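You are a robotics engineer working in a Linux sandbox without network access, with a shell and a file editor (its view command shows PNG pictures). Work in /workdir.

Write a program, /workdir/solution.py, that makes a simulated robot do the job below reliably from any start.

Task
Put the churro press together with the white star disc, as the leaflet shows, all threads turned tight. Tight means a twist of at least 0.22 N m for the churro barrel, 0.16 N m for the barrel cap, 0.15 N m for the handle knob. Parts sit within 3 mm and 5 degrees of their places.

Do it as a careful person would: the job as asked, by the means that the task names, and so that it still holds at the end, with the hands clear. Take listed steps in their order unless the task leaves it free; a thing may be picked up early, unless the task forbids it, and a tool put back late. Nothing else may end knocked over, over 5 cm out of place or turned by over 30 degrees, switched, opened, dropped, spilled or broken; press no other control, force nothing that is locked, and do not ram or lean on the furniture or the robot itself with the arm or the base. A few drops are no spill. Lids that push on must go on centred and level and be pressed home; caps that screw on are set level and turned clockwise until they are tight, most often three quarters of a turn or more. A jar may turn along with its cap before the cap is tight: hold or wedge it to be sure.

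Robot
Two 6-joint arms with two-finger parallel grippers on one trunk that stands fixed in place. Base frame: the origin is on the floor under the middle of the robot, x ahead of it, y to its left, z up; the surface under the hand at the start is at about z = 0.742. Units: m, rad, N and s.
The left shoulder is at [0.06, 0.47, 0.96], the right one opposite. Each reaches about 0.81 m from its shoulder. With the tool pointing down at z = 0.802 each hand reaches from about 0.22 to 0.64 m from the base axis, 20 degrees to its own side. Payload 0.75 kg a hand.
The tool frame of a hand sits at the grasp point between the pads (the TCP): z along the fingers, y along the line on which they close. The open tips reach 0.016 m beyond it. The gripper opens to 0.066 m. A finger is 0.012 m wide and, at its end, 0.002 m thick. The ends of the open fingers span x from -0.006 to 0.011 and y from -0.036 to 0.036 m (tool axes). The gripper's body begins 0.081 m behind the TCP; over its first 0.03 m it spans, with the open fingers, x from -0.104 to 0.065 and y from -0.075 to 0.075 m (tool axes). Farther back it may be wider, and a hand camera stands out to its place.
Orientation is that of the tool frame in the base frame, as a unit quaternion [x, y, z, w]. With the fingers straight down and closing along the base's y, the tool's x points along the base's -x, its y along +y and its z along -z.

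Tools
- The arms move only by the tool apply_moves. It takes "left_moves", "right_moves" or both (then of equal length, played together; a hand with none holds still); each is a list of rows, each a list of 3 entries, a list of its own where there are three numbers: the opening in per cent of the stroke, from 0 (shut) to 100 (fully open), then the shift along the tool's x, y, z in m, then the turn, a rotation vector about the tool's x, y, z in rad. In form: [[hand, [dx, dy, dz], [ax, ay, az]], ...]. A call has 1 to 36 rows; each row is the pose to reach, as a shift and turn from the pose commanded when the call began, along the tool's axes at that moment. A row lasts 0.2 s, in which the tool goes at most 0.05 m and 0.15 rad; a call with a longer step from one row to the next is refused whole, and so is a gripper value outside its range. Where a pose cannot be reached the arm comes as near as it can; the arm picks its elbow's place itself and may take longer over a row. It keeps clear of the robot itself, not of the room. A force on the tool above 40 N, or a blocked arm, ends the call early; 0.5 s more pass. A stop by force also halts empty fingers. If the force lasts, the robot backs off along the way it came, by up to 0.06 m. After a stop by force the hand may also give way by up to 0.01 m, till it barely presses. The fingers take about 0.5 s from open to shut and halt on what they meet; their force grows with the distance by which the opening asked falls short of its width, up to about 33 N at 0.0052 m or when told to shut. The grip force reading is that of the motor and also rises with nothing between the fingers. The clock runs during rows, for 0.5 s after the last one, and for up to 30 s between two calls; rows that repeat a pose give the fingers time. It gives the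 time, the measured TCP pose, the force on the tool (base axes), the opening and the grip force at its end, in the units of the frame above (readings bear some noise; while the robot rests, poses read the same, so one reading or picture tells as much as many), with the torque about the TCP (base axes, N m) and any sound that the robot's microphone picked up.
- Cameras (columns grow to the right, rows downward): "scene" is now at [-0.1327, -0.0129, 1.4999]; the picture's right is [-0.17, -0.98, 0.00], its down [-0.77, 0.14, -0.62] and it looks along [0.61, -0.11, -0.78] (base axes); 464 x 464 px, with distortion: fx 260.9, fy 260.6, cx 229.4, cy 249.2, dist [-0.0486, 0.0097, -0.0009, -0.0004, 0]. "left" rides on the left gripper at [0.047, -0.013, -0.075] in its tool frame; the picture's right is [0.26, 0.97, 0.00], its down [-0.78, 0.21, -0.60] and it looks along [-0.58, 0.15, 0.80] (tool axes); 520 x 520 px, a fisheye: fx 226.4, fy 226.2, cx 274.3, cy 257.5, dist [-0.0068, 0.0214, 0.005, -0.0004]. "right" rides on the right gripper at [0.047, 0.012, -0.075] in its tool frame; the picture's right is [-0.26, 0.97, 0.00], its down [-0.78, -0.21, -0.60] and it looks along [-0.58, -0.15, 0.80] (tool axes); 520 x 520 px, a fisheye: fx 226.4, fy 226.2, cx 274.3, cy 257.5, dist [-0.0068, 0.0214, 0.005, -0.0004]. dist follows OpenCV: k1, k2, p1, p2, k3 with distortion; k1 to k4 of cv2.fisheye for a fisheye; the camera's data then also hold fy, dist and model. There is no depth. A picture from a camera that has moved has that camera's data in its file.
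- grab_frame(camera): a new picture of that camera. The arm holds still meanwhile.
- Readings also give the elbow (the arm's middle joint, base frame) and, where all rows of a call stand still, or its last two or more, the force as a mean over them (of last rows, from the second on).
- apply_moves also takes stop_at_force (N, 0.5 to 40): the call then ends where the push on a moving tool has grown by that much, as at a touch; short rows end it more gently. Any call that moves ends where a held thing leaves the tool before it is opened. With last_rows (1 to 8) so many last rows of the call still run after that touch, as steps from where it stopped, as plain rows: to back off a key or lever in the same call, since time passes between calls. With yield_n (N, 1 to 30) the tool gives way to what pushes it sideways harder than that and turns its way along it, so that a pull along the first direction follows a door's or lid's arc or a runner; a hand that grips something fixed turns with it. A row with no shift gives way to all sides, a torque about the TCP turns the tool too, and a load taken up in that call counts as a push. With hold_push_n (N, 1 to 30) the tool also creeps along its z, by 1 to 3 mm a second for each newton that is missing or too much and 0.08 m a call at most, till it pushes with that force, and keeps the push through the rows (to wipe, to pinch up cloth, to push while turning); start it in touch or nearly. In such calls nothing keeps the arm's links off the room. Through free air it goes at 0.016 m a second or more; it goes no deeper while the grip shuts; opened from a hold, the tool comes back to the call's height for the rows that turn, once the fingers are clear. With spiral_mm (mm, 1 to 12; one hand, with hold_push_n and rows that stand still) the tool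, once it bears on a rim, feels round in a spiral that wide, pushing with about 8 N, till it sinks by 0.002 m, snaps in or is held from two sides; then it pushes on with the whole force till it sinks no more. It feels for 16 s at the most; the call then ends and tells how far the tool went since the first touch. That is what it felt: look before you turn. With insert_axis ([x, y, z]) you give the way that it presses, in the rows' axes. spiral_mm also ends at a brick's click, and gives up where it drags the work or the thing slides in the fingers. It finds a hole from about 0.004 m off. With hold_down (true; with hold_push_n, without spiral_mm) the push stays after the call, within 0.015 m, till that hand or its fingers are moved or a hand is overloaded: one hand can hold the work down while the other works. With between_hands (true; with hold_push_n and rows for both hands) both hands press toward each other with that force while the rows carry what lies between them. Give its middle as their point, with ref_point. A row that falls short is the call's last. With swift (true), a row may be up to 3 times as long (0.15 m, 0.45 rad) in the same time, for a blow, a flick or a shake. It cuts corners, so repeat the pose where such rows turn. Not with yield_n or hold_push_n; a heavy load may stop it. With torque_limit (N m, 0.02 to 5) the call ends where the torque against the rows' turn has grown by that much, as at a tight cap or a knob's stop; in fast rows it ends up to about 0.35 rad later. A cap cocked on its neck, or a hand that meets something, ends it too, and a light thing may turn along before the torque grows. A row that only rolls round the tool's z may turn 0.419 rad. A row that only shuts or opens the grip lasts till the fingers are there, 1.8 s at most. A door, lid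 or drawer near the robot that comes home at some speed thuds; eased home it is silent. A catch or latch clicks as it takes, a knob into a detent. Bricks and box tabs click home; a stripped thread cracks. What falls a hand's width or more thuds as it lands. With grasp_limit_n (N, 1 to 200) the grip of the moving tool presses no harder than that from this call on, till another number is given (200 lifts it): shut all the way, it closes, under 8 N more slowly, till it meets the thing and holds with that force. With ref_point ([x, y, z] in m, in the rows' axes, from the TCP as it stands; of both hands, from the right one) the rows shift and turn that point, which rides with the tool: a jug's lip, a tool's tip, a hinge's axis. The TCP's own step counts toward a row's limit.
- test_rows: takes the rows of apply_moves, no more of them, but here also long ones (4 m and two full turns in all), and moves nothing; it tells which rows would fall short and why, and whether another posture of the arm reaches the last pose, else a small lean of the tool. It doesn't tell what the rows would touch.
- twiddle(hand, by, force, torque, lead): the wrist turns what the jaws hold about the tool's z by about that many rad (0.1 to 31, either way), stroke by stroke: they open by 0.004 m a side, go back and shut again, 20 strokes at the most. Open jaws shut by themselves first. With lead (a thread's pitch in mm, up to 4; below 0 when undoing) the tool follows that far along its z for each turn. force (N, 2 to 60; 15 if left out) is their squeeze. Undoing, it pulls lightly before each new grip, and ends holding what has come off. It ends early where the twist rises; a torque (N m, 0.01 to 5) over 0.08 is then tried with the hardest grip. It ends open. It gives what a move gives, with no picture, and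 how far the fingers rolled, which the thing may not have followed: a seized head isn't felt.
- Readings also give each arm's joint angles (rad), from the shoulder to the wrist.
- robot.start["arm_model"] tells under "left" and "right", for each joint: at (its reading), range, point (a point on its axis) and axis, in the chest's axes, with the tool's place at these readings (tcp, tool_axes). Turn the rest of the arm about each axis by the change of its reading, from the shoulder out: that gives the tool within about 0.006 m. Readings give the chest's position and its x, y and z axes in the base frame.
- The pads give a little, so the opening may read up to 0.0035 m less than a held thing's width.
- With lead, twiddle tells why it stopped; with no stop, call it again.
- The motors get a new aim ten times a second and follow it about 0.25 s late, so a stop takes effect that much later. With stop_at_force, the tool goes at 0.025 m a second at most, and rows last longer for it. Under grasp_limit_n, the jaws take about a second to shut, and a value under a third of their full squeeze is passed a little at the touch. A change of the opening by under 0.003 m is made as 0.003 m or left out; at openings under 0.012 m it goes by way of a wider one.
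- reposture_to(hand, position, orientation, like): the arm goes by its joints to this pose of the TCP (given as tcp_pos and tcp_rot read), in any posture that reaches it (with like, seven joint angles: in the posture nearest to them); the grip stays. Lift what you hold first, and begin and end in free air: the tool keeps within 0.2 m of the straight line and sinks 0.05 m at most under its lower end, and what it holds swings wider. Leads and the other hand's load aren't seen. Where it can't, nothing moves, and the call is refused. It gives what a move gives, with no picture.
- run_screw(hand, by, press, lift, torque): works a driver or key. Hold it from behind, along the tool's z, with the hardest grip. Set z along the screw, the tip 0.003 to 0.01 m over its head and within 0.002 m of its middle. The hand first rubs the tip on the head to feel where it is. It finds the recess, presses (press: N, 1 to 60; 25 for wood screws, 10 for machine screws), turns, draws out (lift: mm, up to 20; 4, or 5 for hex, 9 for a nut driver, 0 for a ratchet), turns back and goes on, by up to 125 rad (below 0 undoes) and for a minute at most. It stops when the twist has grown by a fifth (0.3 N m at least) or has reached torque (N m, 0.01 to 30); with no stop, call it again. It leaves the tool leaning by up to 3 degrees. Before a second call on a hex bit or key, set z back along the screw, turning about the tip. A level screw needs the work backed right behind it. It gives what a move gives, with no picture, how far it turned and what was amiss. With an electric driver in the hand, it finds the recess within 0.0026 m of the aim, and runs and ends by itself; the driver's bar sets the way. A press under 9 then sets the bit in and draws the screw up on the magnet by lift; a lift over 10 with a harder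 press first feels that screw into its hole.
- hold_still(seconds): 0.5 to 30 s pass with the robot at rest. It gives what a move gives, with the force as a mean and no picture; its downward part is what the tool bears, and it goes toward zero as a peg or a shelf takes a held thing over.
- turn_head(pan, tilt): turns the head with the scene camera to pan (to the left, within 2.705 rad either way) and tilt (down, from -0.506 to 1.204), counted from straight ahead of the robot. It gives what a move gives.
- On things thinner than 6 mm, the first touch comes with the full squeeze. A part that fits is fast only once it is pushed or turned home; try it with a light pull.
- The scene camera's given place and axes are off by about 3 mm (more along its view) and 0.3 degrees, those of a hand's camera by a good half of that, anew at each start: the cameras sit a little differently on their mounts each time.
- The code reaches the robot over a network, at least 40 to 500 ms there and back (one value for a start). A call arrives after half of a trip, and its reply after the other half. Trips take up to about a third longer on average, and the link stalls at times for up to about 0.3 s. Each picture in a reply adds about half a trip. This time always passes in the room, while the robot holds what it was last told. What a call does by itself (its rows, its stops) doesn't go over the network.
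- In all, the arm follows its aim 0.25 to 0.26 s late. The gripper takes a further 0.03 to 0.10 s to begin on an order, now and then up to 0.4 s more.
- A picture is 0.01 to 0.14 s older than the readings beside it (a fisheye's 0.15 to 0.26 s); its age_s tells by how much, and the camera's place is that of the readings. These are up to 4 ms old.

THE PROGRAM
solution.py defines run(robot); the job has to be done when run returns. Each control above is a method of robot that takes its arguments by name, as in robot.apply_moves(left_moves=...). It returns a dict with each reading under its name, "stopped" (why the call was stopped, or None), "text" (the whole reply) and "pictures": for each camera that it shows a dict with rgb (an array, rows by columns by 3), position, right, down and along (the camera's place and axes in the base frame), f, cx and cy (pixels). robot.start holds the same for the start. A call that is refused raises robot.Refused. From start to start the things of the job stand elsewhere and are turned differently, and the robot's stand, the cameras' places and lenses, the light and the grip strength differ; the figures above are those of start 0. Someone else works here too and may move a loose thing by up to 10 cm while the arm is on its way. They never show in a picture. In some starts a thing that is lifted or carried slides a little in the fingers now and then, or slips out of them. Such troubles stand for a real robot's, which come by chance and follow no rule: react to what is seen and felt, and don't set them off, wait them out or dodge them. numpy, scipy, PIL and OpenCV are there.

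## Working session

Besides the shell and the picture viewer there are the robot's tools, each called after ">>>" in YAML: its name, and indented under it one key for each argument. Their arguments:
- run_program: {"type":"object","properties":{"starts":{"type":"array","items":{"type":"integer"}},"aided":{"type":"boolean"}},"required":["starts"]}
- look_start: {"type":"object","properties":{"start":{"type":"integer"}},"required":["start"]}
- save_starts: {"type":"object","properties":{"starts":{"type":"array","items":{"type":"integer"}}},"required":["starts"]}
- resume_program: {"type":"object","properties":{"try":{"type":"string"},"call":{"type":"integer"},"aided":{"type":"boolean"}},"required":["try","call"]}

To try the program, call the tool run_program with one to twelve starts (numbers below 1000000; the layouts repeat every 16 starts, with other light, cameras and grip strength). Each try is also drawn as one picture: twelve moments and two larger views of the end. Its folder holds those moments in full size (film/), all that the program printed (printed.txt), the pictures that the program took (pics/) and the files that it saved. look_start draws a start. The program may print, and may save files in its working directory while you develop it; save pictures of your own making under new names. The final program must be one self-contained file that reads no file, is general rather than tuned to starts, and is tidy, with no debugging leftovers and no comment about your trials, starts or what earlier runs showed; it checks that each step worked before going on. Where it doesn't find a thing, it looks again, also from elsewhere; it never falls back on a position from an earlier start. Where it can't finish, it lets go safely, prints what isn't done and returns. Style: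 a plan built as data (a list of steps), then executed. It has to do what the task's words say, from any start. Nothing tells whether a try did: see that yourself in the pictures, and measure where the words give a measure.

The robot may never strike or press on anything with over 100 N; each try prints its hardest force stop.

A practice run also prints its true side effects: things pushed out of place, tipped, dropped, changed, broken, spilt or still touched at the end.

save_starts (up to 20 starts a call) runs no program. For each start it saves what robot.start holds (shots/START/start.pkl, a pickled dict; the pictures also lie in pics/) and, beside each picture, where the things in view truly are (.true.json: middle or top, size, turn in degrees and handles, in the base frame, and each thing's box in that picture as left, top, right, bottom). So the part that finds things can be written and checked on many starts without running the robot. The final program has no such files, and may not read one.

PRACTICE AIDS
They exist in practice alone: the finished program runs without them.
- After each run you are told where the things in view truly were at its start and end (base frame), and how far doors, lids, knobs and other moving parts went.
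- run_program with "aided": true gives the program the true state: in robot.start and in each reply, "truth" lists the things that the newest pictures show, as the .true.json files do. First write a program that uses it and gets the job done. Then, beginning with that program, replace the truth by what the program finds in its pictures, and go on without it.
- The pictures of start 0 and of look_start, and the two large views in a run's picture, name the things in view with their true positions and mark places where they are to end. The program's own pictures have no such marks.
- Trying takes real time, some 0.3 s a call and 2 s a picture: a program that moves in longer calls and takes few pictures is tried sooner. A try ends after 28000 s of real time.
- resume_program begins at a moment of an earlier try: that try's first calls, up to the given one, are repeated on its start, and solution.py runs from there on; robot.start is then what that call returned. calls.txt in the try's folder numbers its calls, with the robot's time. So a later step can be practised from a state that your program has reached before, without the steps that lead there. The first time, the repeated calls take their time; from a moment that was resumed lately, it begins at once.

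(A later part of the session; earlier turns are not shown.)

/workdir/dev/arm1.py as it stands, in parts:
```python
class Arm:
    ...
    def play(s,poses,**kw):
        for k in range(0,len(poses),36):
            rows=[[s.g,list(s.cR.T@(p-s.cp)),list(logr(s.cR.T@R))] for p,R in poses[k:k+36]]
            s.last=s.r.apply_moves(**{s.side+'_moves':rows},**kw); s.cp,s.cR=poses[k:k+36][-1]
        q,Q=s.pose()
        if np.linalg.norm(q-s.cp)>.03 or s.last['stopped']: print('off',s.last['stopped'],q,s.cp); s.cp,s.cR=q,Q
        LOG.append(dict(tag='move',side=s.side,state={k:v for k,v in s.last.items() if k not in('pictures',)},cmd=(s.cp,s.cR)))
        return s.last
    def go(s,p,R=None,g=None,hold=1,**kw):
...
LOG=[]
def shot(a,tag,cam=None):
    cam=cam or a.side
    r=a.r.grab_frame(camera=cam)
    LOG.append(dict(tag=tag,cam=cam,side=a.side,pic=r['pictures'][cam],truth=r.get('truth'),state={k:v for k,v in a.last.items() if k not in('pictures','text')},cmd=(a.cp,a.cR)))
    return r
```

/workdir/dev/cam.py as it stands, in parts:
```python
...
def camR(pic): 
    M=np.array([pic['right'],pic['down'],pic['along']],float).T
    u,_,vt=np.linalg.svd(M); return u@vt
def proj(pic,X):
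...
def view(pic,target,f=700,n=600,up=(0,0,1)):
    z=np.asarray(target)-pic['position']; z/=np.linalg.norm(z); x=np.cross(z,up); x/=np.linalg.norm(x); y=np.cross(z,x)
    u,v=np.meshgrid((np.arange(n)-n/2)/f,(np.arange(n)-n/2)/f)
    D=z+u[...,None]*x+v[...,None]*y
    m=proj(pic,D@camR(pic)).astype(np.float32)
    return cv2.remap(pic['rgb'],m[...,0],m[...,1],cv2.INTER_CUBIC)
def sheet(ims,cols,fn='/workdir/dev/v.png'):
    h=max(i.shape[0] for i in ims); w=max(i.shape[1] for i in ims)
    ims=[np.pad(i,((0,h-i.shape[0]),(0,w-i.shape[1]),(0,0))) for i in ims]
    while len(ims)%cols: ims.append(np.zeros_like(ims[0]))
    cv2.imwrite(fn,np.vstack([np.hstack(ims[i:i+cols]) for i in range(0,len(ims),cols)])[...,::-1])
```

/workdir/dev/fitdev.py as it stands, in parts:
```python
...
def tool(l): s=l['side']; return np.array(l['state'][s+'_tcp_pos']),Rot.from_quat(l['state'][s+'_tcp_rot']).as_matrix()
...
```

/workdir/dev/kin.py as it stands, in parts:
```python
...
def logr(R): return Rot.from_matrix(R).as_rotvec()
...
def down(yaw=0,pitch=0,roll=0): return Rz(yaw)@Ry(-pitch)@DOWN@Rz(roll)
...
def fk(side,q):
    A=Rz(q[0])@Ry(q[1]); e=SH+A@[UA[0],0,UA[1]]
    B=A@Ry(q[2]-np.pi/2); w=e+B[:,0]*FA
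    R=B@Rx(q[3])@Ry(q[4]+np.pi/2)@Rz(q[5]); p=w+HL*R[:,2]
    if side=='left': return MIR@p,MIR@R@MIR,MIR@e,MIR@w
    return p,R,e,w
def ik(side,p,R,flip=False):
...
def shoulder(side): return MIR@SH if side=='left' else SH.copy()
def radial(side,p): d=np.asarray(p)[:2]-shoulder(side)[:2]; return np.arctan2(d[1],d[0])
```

View /workdir/dev/v.png

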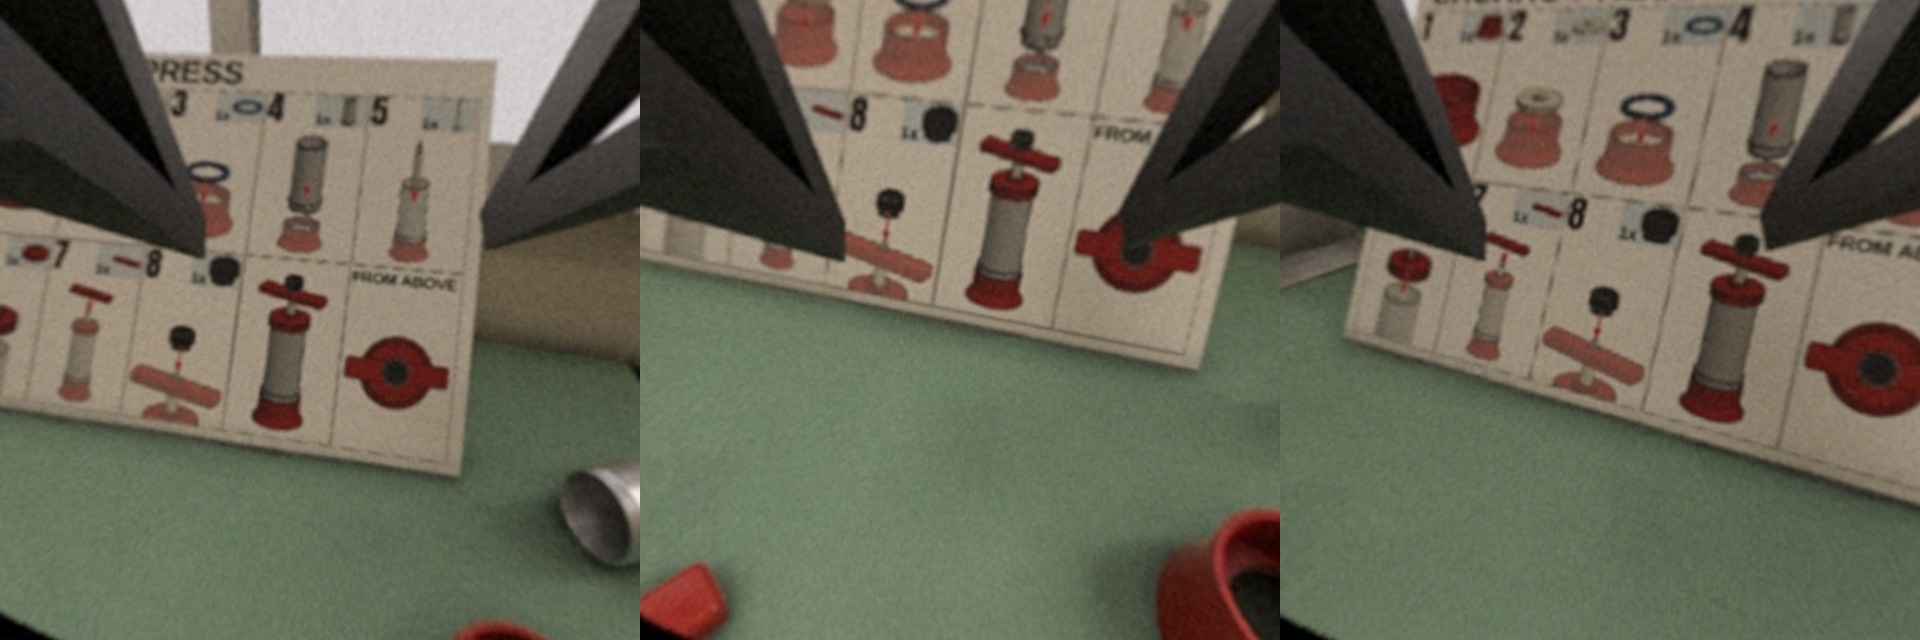

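```bash
cd /workdir/dev; cat > t.py <<'E'
from fitdev import *
np.set_printoptions(suppress=True,linewidth=200)
L=pickle.load(open('../runs/005_start0/log.pkl','rb'))
def jac(side,q):
    p,R=fk(side,q)[:2]; return np.array([np.r_[fk(side,q+1e-5*e)[0]-p,logr(fk(side,q+1e-5*e)[1]@R.T)]/1e-5 for e in np.eye(6)]).T
prev=None;n=0
for l in L:
    if l['tag']=='move' and l['side']=='right':
        p,R=tool(l); qc=ik('right',*l['cmd']); q=np.delete(l['state']['right_joint angles'],2); n+=1
        tau=jac('right',q).T@np.r_[l['state']['right_wrist_force'],l['state']['right_torque']]
        if prev is not None and 14<n<48: print('d',((qc-prev)*1e3).astype(int),'e',((q-qc)*1e3).round().astype(int),'tau',tau.round(2),((p-l['cmd'][0])*1e3).round(0))
        prev=qc
S=[l for l in L if 'pic' in l]
ims=[]
for i in (3,4,5,6,7,8,10,12,13,15,17,18):
    l=S[i]; t=[t for t in l['truth'] if t['name']==l['tag']][0]
    ims.append(view(l['pic'],np.r_[t['centre'][:2],t['foot_top_z'][1]-(.03 if i<7 else .01)],f=900 if i in(3,4,5,6,12,13) else 450,n=440))
sheet(ims,4)
E
python3 t.py
```

```text
d [   0   15  107    0 -122    0] e [-1  5  0  2 -1 -7] tau [-0.69 -1.21 -0.97 -0.24 -0.24  0.01] [-0. -0. -3.]
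d [   0  -15 -107    0  122    0] e [ -1  18  30   2 -11  -7] tau [-0.14  1.21  1.08 -0.07  0.32 -0.  ] [ -2.  -4. -20.]
d [ -242  -306   388     0   117 -1928] e [ 1 32  1  2 -5  2] tau [ 0.16  0.03 -2.01  0.12 -1.65  0.03] [  1.   2. -14.]
d [  25  254  229    0 -484  -71] e [ 1  2  7 -3  0  9] tau [-0.32 -0.67 -0.56 -0.06 -0.05  0.01] [-2. -2. -3.]
d [  0  58  15   0 -73   0] e [ 1  4  3 -3  1  9] tau [-0.02 -1.77 -1.49  0.04 -0.3   0.01] [-2. -1. -3.]
d [  0 -58 -15   0  73   0] e [ 1 32 18 -3 -5  7] tau [ 0.03  1.24  0.52  0.08 -0.2   0.04] [ -8.  -7. -18.]
d [   0 -173  398    0 -675    0] e [-1 28 -1 -2  3  5] tau [-0.29  0.43 -1.58  0.02 -0.77  0.05] [ -3.  -3. -13.]
d [   0  105    9    0 -115    0] e [ -1  12  -7 -12   1  17] tau [-0.31 -1.22 -1.04 -0.   -0.31  0.03] [ 1. -0. -4.]
d [   0 -105   -9    0  115    0] e [ -1  35   3 -10  -4  14] tau [-0.11  1.09 -0.08  0.01 -0.24  0.02] [ -4.  -4. -16.]
d [    0   173  -398     0   675 -1999] e [-1  7 11 -2 -5  9] tau [-0.1   0.33  1.35  0.04  0.78  0.03] [-3. -3. -6.]
d [  0  58  15   0 -73   0] e [-1  6 -2 -3  3  9] tau [-0.21 -1.12 -0.58 -0.04  0.09  0.03] [ 0. -1. -2.]
d [  0 -58 -15   0  73   0] e [ 1 30  9 -3  2  9] tau [-0.4   1.52  0.75 -0.13 -0.14 -0.01] [ -6.  -5. -16.]
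d [   0    0    0    0    0 2000] e [-1 30  6  3  4 -7] tau [-0.1   0.54 -0.61 -0.03 -0.64 -0.03] [ -5.  -4. -15.]
d [   0  124   20    0 -145    0] e [ -1   3  -3   5   7 -12] tau [-0.09 -4.14 -1.32  0.14  0.62 -0.11] [-1. -1. -1.]
d [   0 -124  -20    0  145    0] e [-2 33 14  3 -3 -5] tau [-0.01  1.61  0.71 -0.03 -0.2  -0.04] [ -7.  -7. -19.]
d [ -75  217 -400    0  182    0] e [ -1   2  30   0 -14  -2] tau [ 0.06  0.34  2.08 -0.01  1.41 -0.03] [-5. -4. -9.]
d [  0  57  18   0 -76   0] e [-1  9  9  0 -2 -2] tau [-0.3  -1.15 -0.26 -0.06  0.33  0.03] [-3. -2. -7.]
d [  0 -57 -18   0  76   0] e [-1 39 16  0 -5 -2] tau [-0.26  1.74  1.01 -0.08 -0.    0.02] [ -8.  -6. -24.]
d [   0 -216  485    0 -718    0] e [-1 34 -3 -7  7  3] tau [ 0.2   0.79 -1.61  0.1  -0.94  0.06] [ -4.  -3. -17.]
d [   0   99    8    0 -108    0] e [  1   4   1 -10   5   7] tau [-0.03 -1.14 -1.2   0.06 -0.4   0.05] [-1. -1. -3.]
d [  0 -99  -8   0 108   0] e [  1  36  10 -10  -1   7] tau [-0.13  1.66  0.64 -0.05 -0.01 -0.03] [ -7.  -5. -21.]
d [   0  216 -485    0  718    0] e [-1  6 21 -2 -7  0] tau [-0.17  0.54  2.3  -0.08  1.54 -0.02] [-4. -3. -8.]
d [   0  101   22    0 -124    0] e [-1  3  0 -2  6 -3] tau [-0.45 -2.41 -1.12 -0.15  0.14 -0.07] [-1. -1. -1.]
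d [   0 -101  -22    0  124    0] e [-1 37 10 -2 -1  2] tau [ 0.41  1.64  0.83  0.16 -0.12  0.01] [ -7.  -5. -22.]
d [ -99  129 -293    0  -36    0] e [ 0 10 15  0  5  0] tau [-0.29  0.88  2.35 -0.08  1.83  0.01] [ -5.  -3. -10.]
d [  0  46  30   0 -77   0] e [0 7 1 0 3 0] tau [ 0.09 -0.92 -0.79  0.04 -0.25  0.01] [-1. -1. -5.]
d [  0   2 -24   0  75   0] e [ 0 -2  2  0  1 -1] tau [-0.54  2.17  1.23 -0.21  0.12 -0.02] [0. 0. 0.]
d [   0 -261  511    0 -702    0] e [  0 -10  -6  -2   5   2] tau [-0.46  0.48 -1.86 -0.03 -1.07  0.02] [2. 1. 8.]
d [  0  77  10   0 -87   0] e [  2 -44  -9  -3   9   3] tau [ 0.1  -1.81 -1.48 -0.01 -0.49 -0.01] [ 7.  4. 28.]
d [  0 -77 -10   0  87   0] e [  2 -17   1  -7   1   7] tau [-0.19  1.31 -0.47  0.06 -0.54  0.07] [1. 1. 9.]
d [    0    78  -220     0   342 -2500] e [  2 -44  14   2   0  -1] tau [ 0.31  0.71  2.28  0.03  1.37 -0.01] [ 0.  1. 21.]
d [  0  57  19   0 -76   0] e [  0 -36  -5   2   8  -6] tau [ 0.27 -0.41  0.24 -0.05  0.35 -0.07] [ 5.  3. 23.]
d [  0 -57 -19   0  76   0] e [ 0 -7  9  2 -2 -6] tau [-0.46  2.08  0.95 -0.15 -0.   -0.02] [-1. -1.  1.]
```

View /workdir/dev/v.png

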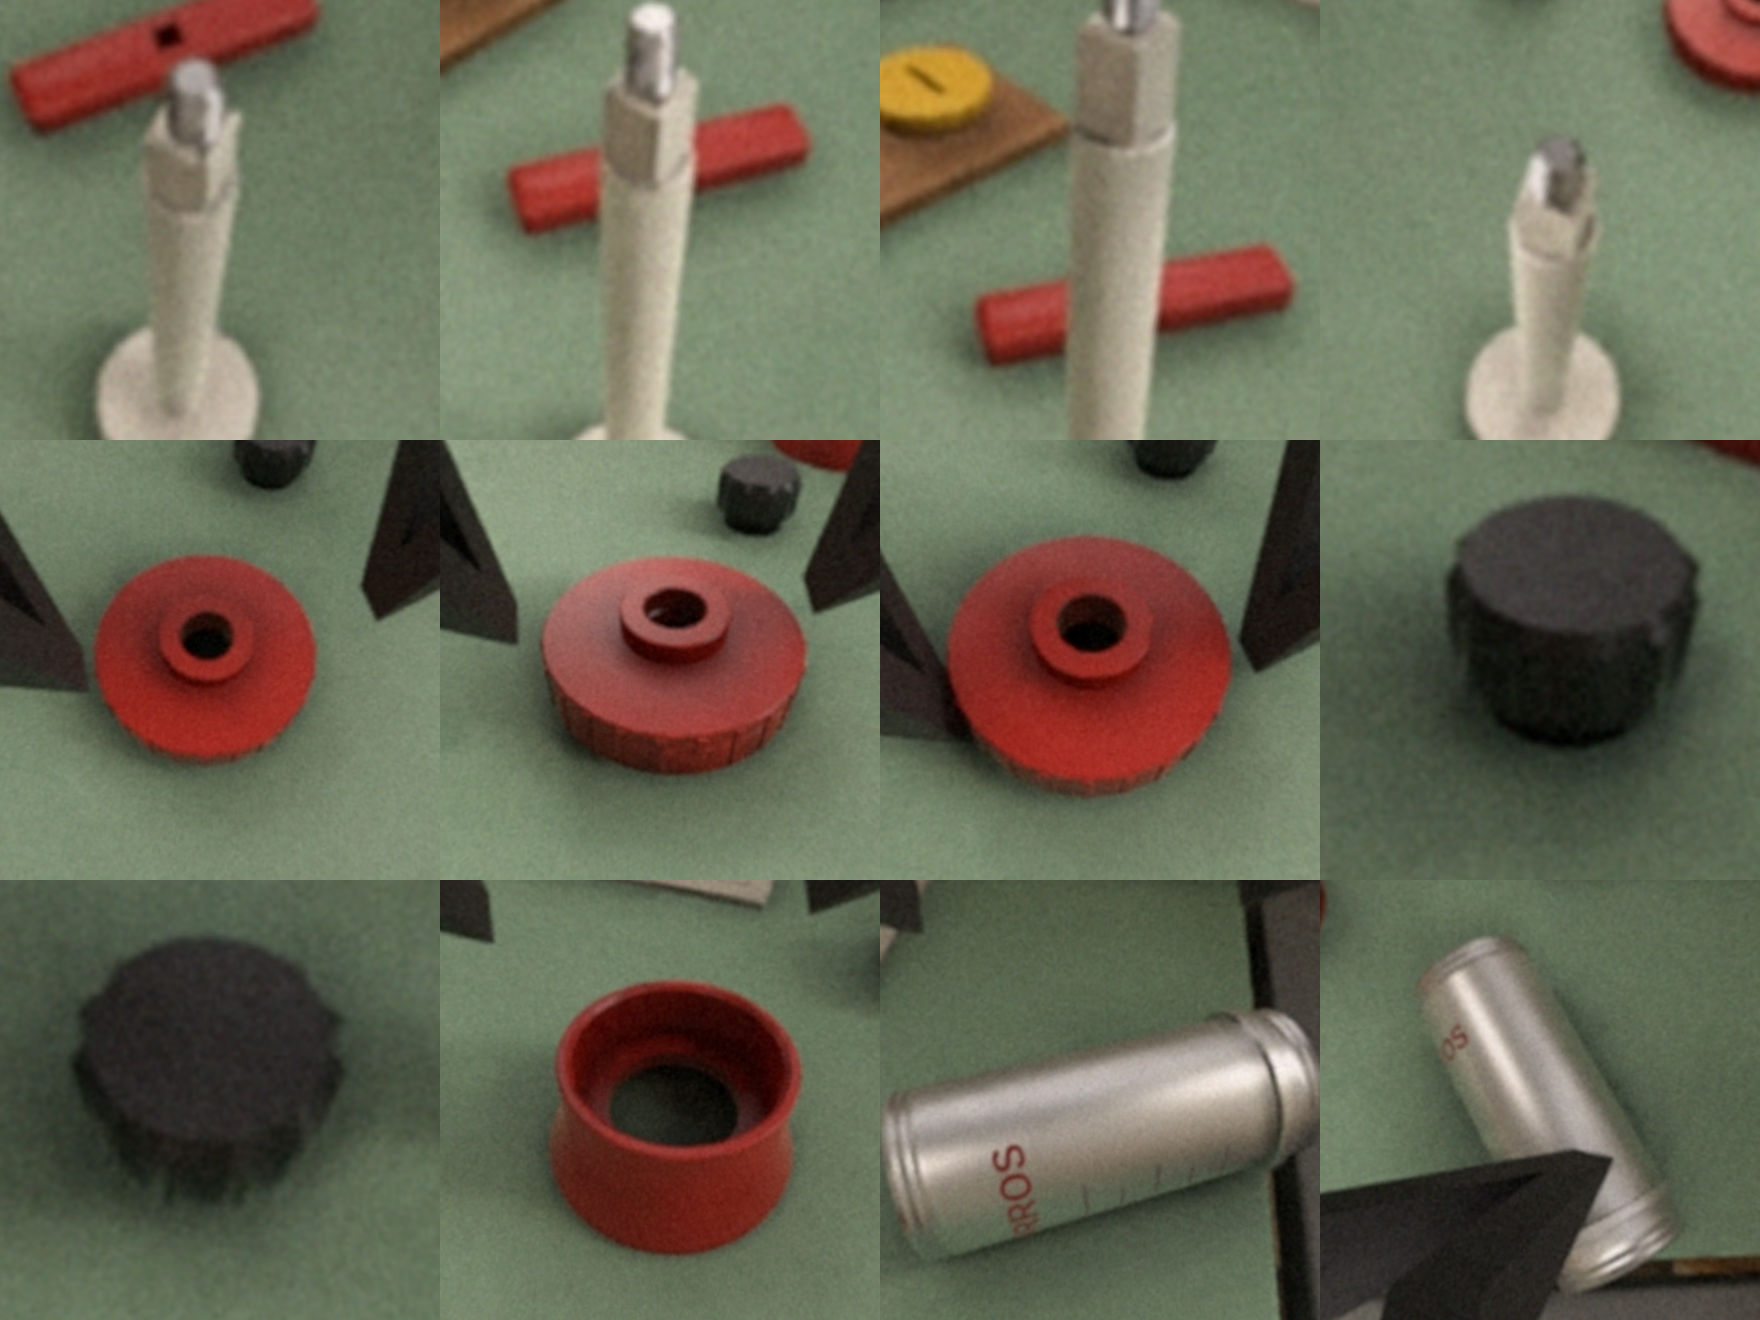

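```bash
cd /workdir
cd dev; cat > t.py <<'E'
from fitdev import *
np.set_printoptions(suppress=True,linewidth=200)
ims=[]
for side in('left','right'):
  A=[]
  for s in range(16):
    d=pickle.load(open(f'../shots/{s}/start.pkl','rb')); pic=d['pictures'][side]
    p=np.array(d[side+'_tcp_pos']); R=Rot.from_quat(d[side+'_tcp_rot']).as_matrix()
    if s<5: print(s,side,(R.T@(pic['position']-p)*1e3).round(1),(R.T@pic['along']).round(3),(R.T@pic['right']).round(3),pic['f'],pic['cx'],pic['cy'],pic['rgb'].shape, d['pictures']['scene']['f'],d['pictures']['scene']['position'])
    if s in(0,1,2,3,7,10): ims.append(pic['rgb'])
sheet(ims[:6]+ims[6:8],4)
E
python3 t.py
```

```text
0 left [ 46.9 -13.9 -75.9] [-0.576  0.153  0.803] [ 0.256  0.967 -0.   ] 226.4 274.3 257.5 (520, 520, 3) 260.9 [-0.1327 -0.0129  1.4999]
1 left [ 47.3 -14.  -76. ] [-0.577  0.152  0.802] [0.256 0.967 0.001] 226.4 274.3 257.5 (520, 520, 3) 260.9 [-0.139   0.0148  1.4927]
2 left [ 47.1 -14.  -76.1] [-0.578  0.154  0.801] [ 0.257  0.967 -0.001] 226.4 274.3 257.5 (520, 520, 3) 236.0 [-0.1304  0.0147  1.5035]
3 left [ 47.  -13.6 -76.7] [-0.577  0.153  0.803] [0.257 0.966 0.   ] 226.4 274.3 257.5 (520, 520, 3) 224.6 [-0.1317 -0.002   1.4999]
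4 left [ 47.1 -13.9 -76.2] [-0.577  0.151  0.802] [0.254 0.967 0.001] 226.4 274.3 257.5 (520, 520, 3) 210.5 [-0.1414 -0.0017  1.4885]
0 right [ 46.4  12.1 -74.6] [-0.577 -0.154  0.802] [-0.257  0.966  0.001] 226.4 274.3 257.5 (520, 520, 3) 260.9 [-0.1327 -0.0129  1.4999]
1 right [ 46.4  12.1 -75. ] [-0.577 -0.155  0.802] [-0.258  0.966  0.001] 226.4 274.3 257.5 (520, 520, 3) 260.9 [-0.139   0.0148  1.4927]
2 right [ 46.3  12.2 -74.7] [-0.577 -0.153  0.802] [-0.257  0.966 -0.001] 226.4 274.3 257.5 (520, 520, 3) 236.0 [-0.1304  0.0147  1.5035]
3 right [ 46.3  12.2 -75. ] [-0.577 -0.153  0.803] [-0.256  0.967 -0.   ] 226.4 274.3 257.5 (520, 520, 3) 224.6 [-0.1317 -0.002   1.4999]
4 right [ 46.9  12.4 -74.3] [-0.578 -0.155  0.801] [-0.258  0.966  0.001] 226.4 274.3 257.5 (520, 520, 3) 210.5 [-0.1414 -0.0017  1.4885]
```

View /workdir/dev/v.png

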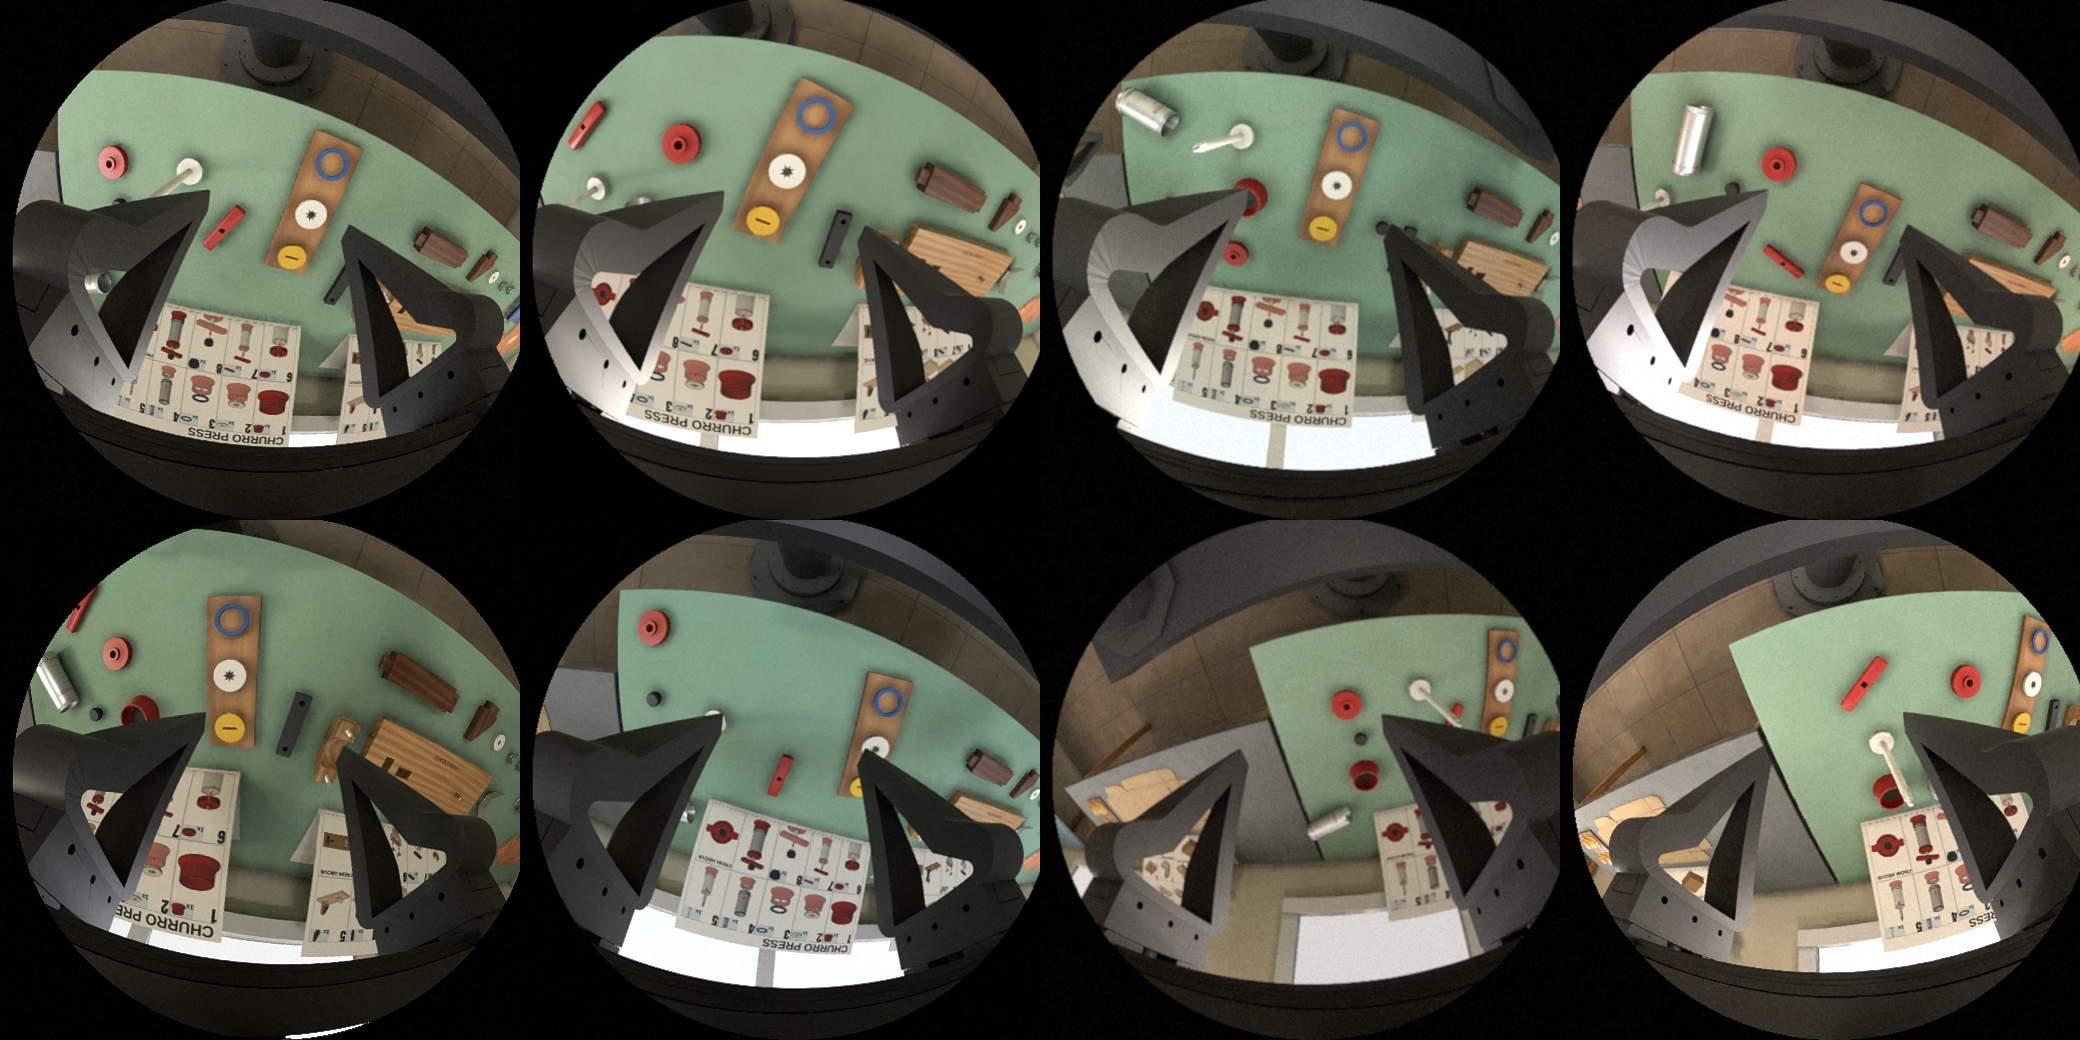

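```bash
cd /workdir/dev; cat > t.py <<'E'
from fitdev import *
np.set_printoptions(suppress=True,linewidth=200)
ims=[]
for side in('left','right'):
  A=[];Cs=[];cs=[]
  for s in range(16):
    d=pickle.load(open(f'../shots/{s}/start.pkl','rb')); pic=d['pictures'][side]
    p=np.array(d[side+'_tcp_pos']); R=Rot.from_quat(d[side+'_tcp_rot']).as_matrix()
    cs.append(R.T@(pic['position']-p)); Cs.append(R.T@camR(pic)); A.append(pic['rgb'])
  c=np.mean(cs,0); C=Rot.from_matrix(Cs).mean().as_matrix(); print(side,c*1e3,np.std(cs,0)*1e3,logr(C),np.degrees(np.std([logr(x@C.T) for x in Cs],0)))
  S=3; im=cv2.resize(np.median(A,0).astype(np.uint8),None,fx=S,fy=S,interpolation=cv2.INTER_CUBIC)
  for sy in(1,-1):
    for x in(-.006,.006):
      for z in np.arange(.016,-.06,-.01):
        u=proj(pic,(np.array([x,sy*.033,z])-c)@C); cv2.circle(im,tuple(((u+.5)*S-.5).round().astype(int)),2,(255,0,255) if x<0 else (0,255,255),-1)
  ims.append(im[520:1400,100:1560])
sheet(ims[:1],1)
E
python3 t.py
```

```text
left [ 47.14351628 -13.86561013 -76.33262065] [0.18681329 0.14424873 0.21862276] [-0.54384242 -0.41832564  1.26446553] [0.05669445 0.04233709 0.06477909]
right [ 46.46872425  12.21116668 -74.86652215] [0.14240159 0.15168988 0.21218457] [-0.44804063 -0.58298005  1.75999801] [0.05303435 0.06180282 0.06394745]
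```

View /workdir/dev/v.png

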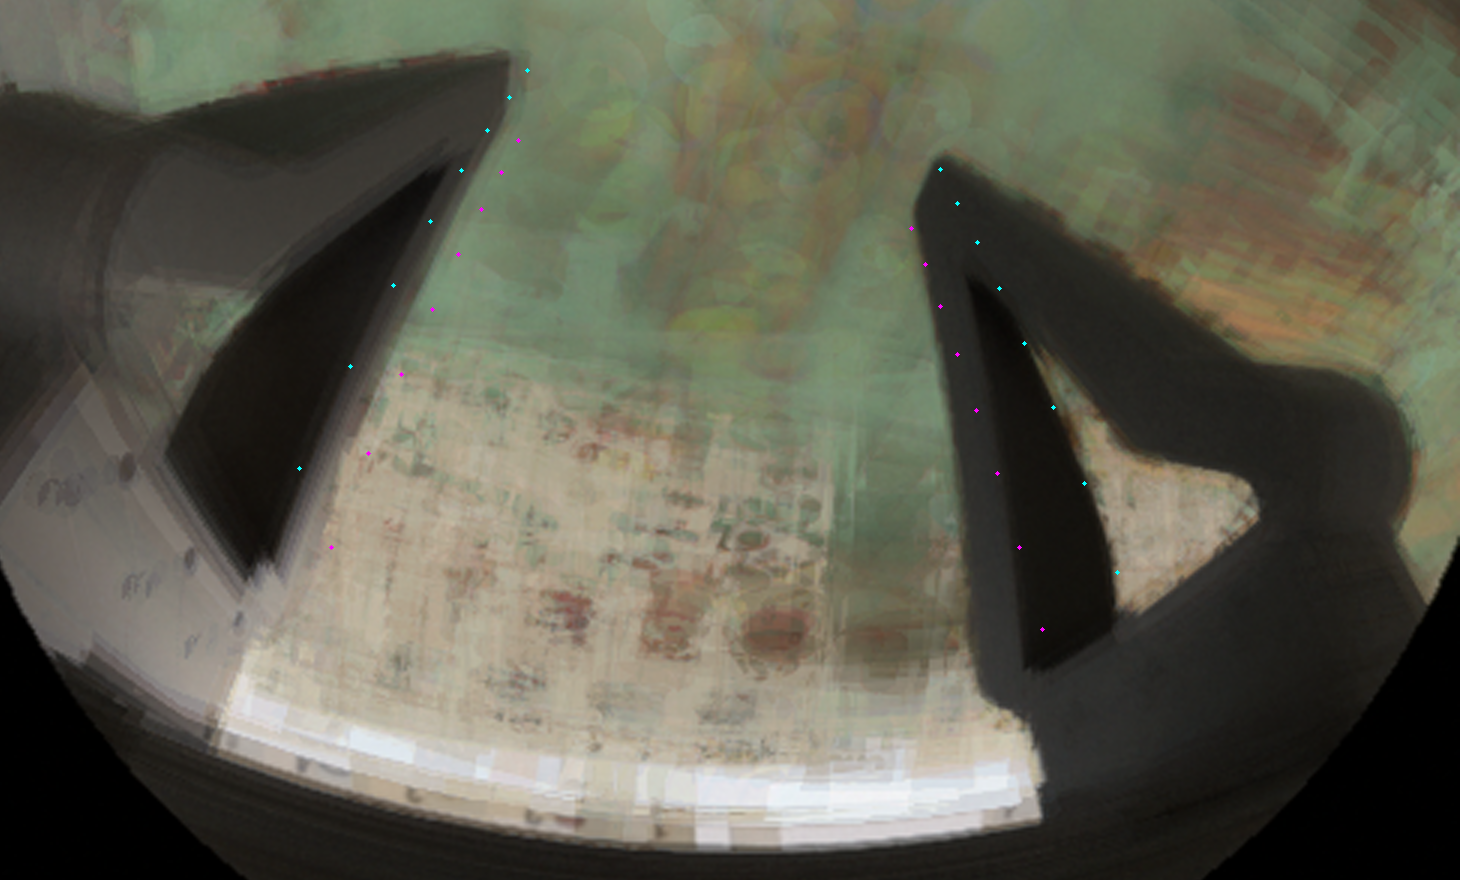

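```bash
cd /workdir; sed -i 's/>.03 or s.last/>.06 or s.last/' dev/arm1.py; cat dev/kin.py dev/arm1.py > solution.py; cat >> solution.py <<'E'
def run(robot):
  try:
    L=Arm(robot,'left'); R=Arm(robot,'right')
    T={t['name']:t for t in robot.start['truth']}
    def upd(r): T.update({t['name']:t for t in r['truth']})
    def park(a): a.go([.25,.55*np.sign(shoulder(a.side)[1]),1.08],down())
    park(L); park(R)
    for pan,tilt in((0,.9),(.4,.8),(-.35,1.0)):
        robot.turn_head(pan=pan,tilt=tilt); upd(shot(L,'scene','scene'))
    for a,names in ((L,['star disc']),(R,['churro press foot','cross handle'])):
      for nm in names:
        c=np.array(T[nm]['centre']); c[2]=T[nm]['foot_top_z'][1]; yw=radial(a.side,c)
        a.go(c+[0,0,.17],down(yw,.1))
        for roll in(-2.5,-1.25,0,1.25,2.5):
            if a.go(c+[0,0,.04],down(yw,0,roll)): upd(shot(a,'roll '+nm))
        if a.go(c+[0,0,.03],down(yw,.5,0)): upd(shot(a,nm))
        a.go(c+[0,0,.19],down(yw,.1))
      a.go([.33,.02*np.sign(shoulder(a.side)[1]),.96],down(-1.3*np.sign(shoulder(a.side)[1])))
      for g in(100,75,45,15,0):
        a.go(a.cp,g=g,hold=3); shot(a,'open')
      a.g=100; park(a)
  finally:
    pickle.dump(LOG,open('log.pkl','wb'))
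E
```

```text
(no output)
```

>>> run_program:
  starts: [4,14,13]
  aided: true

```text
start 4: the program ran to its end; ended at 127 s after 74 calls; force stops 0; side effects: none; picture: runs/006_start4/film.png
truly, at the start (base frame, m): churro press foot middle [0.352, -0.039, 0.75], turned 9.0 degrees; star disc middle [0.344, 0.13, 0.753], turned 90.0 degrees; sealing ring middle [0.259, 0.129, 0.752], turned 90.0 degrees; plunger middle [0.555, -0.222, 0.818], turned -59.0 degrees; cross handle middle [0.315, -0.32, 0.739], turned 31.0 degrees; churro barrel middle [0.35, -0.198, 0.759], turned -159.0 degrees; barrel cap middle [0.525, -0.026, 0.742], turned 178.0 degrees; handle knob middle [0.505, 0.059, 0.741], turned -11.0 degrees; disc board middle [0.344, 0.13, 0.741], turned -90.0 degrees; ribbon disc middle [0.429, 0.13, 0.753], turned 90.0 degrees; clamp bar middle [0.438, 0.277, 0.739], turned -86.0 degrees; hoof yoke middle [0.443, 0.352, 0.768], turned -86.0 degrees; wooden post middle [0.271, 0.448, 0.746], turned -86.0 degrees; leaflet middle [0.724, 0.048, 0.865], turned -81.0 degrees
truly, at the end (base frame, m): churro press foot middle [0.337, -0.108, 0.75], turned 3.0 degrees; star disc middle [0.344, 0.13, 0.753], turned 90.0 degrees; sealing ring middle [0.259, 0.129, 0.752], turned 90.0 degrees; plunger middle [0.555, -0.222, 0.818], turned -59.0 degrees; cross handle middle [0.315, -0.32, 0.739], turned 31.0 degrees; churro barrel middle [0.35, -0.198, 0.759], turned -159.0 degrees; barrel cap middle [0.525, -0.026, 0.742], turned 178.0 degrees; handle knob middle [0.505, 0.059, 0.741], turned -11.0 degrees; wooden brace middle [0.252, 0.647, 0.741], turned -86.0 degrees; wooden post middle [0.271, 0.448, 0.746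], turned -86.0 degrees; ham stand board middle [0.425, 0.602, 0.756], turned -86.0 degrees; glide ring middle [0.255, 0.745, 0.736], turned 94.0 degrees; hoof yoke middle [0.443, 0.352, 0.768], turned -86.0 degrees; brown pizza box right front ear middle [0.458, -0.72, 0.733], turned to -0.0 degrees (shut 90.0, open 0.0)
truly, parts that move: brown pizza box right front ear turns from 90 (shut) to 0 (open) degrees: -0 at the start, -0 to -0 on the way, -0 at the end; brown pizza box inner wall turns from 90 (shut) to 0 (open) degrees: 0 at the start, 0 to 0 on the way, 0 at the end; brown pizza box wall top turns from 90 (shut) to 0 (open) degrees: -0 at the start, -0 to -0 on the way, -0 at the end
unreachable [ 0.315 -0.32   0.776]

start 14: the program ran to its end; ended at 107 s after 64 calls; force stops 0; side effects: none; picture: runs/006_start14/film.png
truly, at the start (base frame, m): churro press foot middle [0.455, -0.005, 0.767], turned 98.0 degrees; star disc middle [0.49, 0.183, 0.77], turned 95.0 degrees; sealing ring middle [0.406, 0.175, 0.769], turned 95.0 degrees; plunger middle [0.504, -0.264, 0.835], turned -20.0 degrees; cross handle middle [0.326, -0.024, 0.756], turned 7.0 degrees; churro barrel middle [0.431, -0.14, 0.775], turned -83.0 degrees; barrel cap middle [0.624, -0.206, 0.759], turned -160.0 degrees; handle knob middle [0.469, 0.09, 0.758], turned 139.0 degrees; disc board middle [0.49, 0.183, 0.758], turned -85.0 degrees; ribbon disc middle [0.575, 0.191, 0.77], turned 95.0 degrees; clamp bar middle [0.519, 0.319, 0.756], turned -88.0 degrees; hoof yoke middle [0.527, 0.395, 0.785], turned -88.0 degrees; leaflet middle [0.763, 0.094, 0.881], turned -91.0 degrees
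truly, at the end (base frame, m): churro press foot middle [0.453, -0.004, 0.767], turned 97.0 degrees; star disc middle [0.493, 0.183, 0.77], turned 99.0 degrees; sealing ring middle [0.406, 0.172, 0.769], turned 96.0 degrees; plunger middle [0.504, -0.264, 0.835], turned -20.0 degrees; cross handle middle [0.346, -0.004, 0.756], turned 83.0 degrees; churro barrel middle [0.431, -0.14, 0.775], turned -83.0 degrees; barrel cap middle [0.624, -0.206, 0.759], turned -160.0 degrees; handle knob middle [0.469, 0.09, 0.758], turned 139.0 degrees; wooden post middle [0.359, 0.497, 0.763], turned -88.0 degrees; ham stand board middle [0.52, 0.645, 0.773], turned -88.0 degrees; brown pizza box right front ear middle [0.497, -0.678, 0.75], turned to -0.0 degrees (shut 90.0, open 0.0); hoof yoke middle [0.527, 0.395, 0.785], turned -88.0 degrees
truly, parts that move: brown pizza box right front ear turns from 90 (shut) to 0 (open) degrees: -0 at the start, -0 to -0 on the way, -0 at the end
unreachable [ 0.455 -0.005  0.955]
unreachable [ 0.455 -0.005  0.825]
unreachable [ 0.455 -0.005  0.825]
unreachable [ 0.455 -0.005  0.825]
unreachable [ 0.455 -0.005  0.825]
unreachable [ 0.455 -0.005  0.825]
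unreachable [ 0.455 -0.005  0.975]

start 13: the program ran to its end; ended at 102 s after 64 calls; force stops 0; side effects: none; picture: runs/006_start13/film.png
truly, at the start (base frame, m): churro press foot middle [0.467, -0.002, 0.757], turned -7.0 degrees; star disc middle [0.537, 0.139, 0.76], turned 106.0 degrees; sealing ring middle [0.455, 0.115, 0.759], turned 106.0 degrees; plunger middle [0.603, -0.18, 0.826], turned -19.0 degrees; cross handle middle [0.378, -0.005, 0.747], turned 87.0 degrees; churro barrel middle [0.624, 0.007, 0.766], turned -21.0 degrees; barrel cap middle [0.422, -0.149, 0.749], turned -67.0 degrees; handle knob middle [0.403, 0.245, 0.749], turned -29.0 degrees; disc board middle [0.537, 0.139, 0.748], turned -74.0 degrees; ribbon disc middle [0.619, 0.163, 0.76], turned 106.0 degrees; clamp bar middle [0.536, 0.36, 0.746], turned -85.0 degrees
truly, at the end (base frame, m): churro press foot middle [0.472, -0.014, 0.757], turned -8.0 degrees; star disc middle [0.542, 0.097, 0.76], turned 116.0 degrees; sealing ring middle [0.46, 0.064, 0.759], turned 116.0 degrees; plunger middle [0.603, -0.18, 0.826], turned -19.0 degrees; cross handle middle [0.401, 0.005, 0.747], turned 123.0 degrees; churro barrel middle [0.624, 0.007, 0.766], turned -21.0 degrees; barrel cap middle [0.422, -0.149, 0.749], turned -67.0 degrees; handle knob middle [0.403, 0.245, 0.749], turned -29.0 degrees; wooden post middle [0.366, 0.527, 0.753], turned -85.0 degrees; ham stand board middle [0.518, 0.684, 0.764], turned -85.0 degrees; hoof yoke middle [0.54, 0.435, 0.775], turned -85.0 degrees
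unreachable [ 0.472 -0.014  0.945]
unreachable [ 0.472 -0.014  0.815]
unreachable [ 0.472 -0.014  0.815]
unreachable [ 0.472 -0.014  0.815]
unreachable [ 0.472 -0.014  0.815]
unreachable [ 0.472 -0.014  0.815]
unreachable [ 0.472 -0.014  0.965]
```

```bash
cd /workdir/dev; cat > t.py <<'E'
from fitdev import *
np.set_printoptions(suppress=True,linewidth=200)
ims=[]
for s in(4,14,13):
  L=pickle.load(open(f'../runs/006_start{s}/log.pkl','rb')); T={}
  for l in L:
    if 'pic' in l:
        for t in l['truth']:
            o=T.get(t['name'])
            if o and 'centre' in t and np.abs(np.subtract(o['centre'],t['centre'])).max()>.0011:
                print(s,l['tag'],l['side'],l['state']['t'],t['name'],o['centre'],t['centre'],'tcp',tool(l)[0],'cmd',l['cmd'][0].round(3))
            T[t['name']]=t
        if l['tag']=='scene' and s!=14: ims.append(l['pic']['rgb'])
sheet(ims,3)
E
python3 t.py
```

```text
4 roll churro press foot right 67.3 churro press foot [0.352, -0.039, 0.75] [0.321, -0.09, 0.75] tcp [ 0.3501 -0.0401  0.8043] cmd [ 0.352 -0.039  0.808]
4 churro press foot right 84.4 churro press foot [0.321, -0.09, 0.75] [0.337, -0.108, 0.75] tcp [ 0.3483 -0.0441  0.7802] cmd [ 0.352 -0.039  0.798]
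14 star disc left 41.5 star disc [0.49, 0.183, 0.77] [0.493, 0.183, 0.77] tcp [0.4856 0.1868 0.7861] cmd [0.49  0.183 0.803]
14 star disc left 41.5 sealing ring [0.406, 0.175, 0.769] [0.406, 0.172, 0.769] tcp [0.4856 0.1868 0.7861] cmd [0.49  0.183 0.803]
14 star disc left 41.5 disc board [0.49, 0.183, 0.758] [0.491, 0.181, 0.758] tcp [0.4856 0.1868 0.7861] cmd [0.49  0.183 0.803]
14 roll cross handle right 72.2 churro press foot [0.455, -0.005, 0.767] [0.453, -0.004, 0.767] tcp [ 0.3254 -0.0251  0.7969] cmd [ 0.326 -0.024  0.803]
14 cross handle right 89.6 cross handle [0.326, -0.024, 0.756] [0.346, -0.003, 0.756] tcp [ 0.3209 -0.024   0.7828] cmd [ 0.326 -0.024  0.793]
13 star disc left 39.6 churro press foot [0.467, -0.002, 0.757] [0.472, -0.014, 0.757] tcp [0.5313 0.1448 0.7709] cmd [0.537 0.139 0.793]
13 star disc left 39.6 star disc [0.537, 0.139, 0.76] [0.538, 0.099, 0.76] tcp [0.5313 0.1448 0.7709] cmd [0.537 0.139 0.793]
13 star disc left 39.6 sealing ring [0.455, 0.115, 0.759] [0.46, 0.064, 0.759] tcp [0.5313 0.1448 0.7709] cmd [0.537 0.139 0.793]
13 star disc left 39.6 disc board [0.537, 0.139, 0.748] [0.536, 0.101, 0.748] tcp [0.5313 0.1448 0.7709] cmd [0.537 0.139 0.793]
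13 star disc left 39.6 ribbon disc [0.619, 0.163, 0.76] [0.612, 0.139, 0.76] tcp [0.5313 0.1448 0.7709] cmd [0.537 0.139 0.793]
13 open left 45.2 star disc [0.538, 0.099, 0.76] [0.542, 0.097, 0.76] tcp [0.3293 0.0185 0.9408] cmd [0.33 0.02 0.96]
13 cross handle right 85.3 cross handle [0.378, -0.005, 0.747] [0.401, 0.005, 0.747] tcp [ 0.3722 -0.0109  0.7634] cmd [ 0.378 -0.005  0.784]
```

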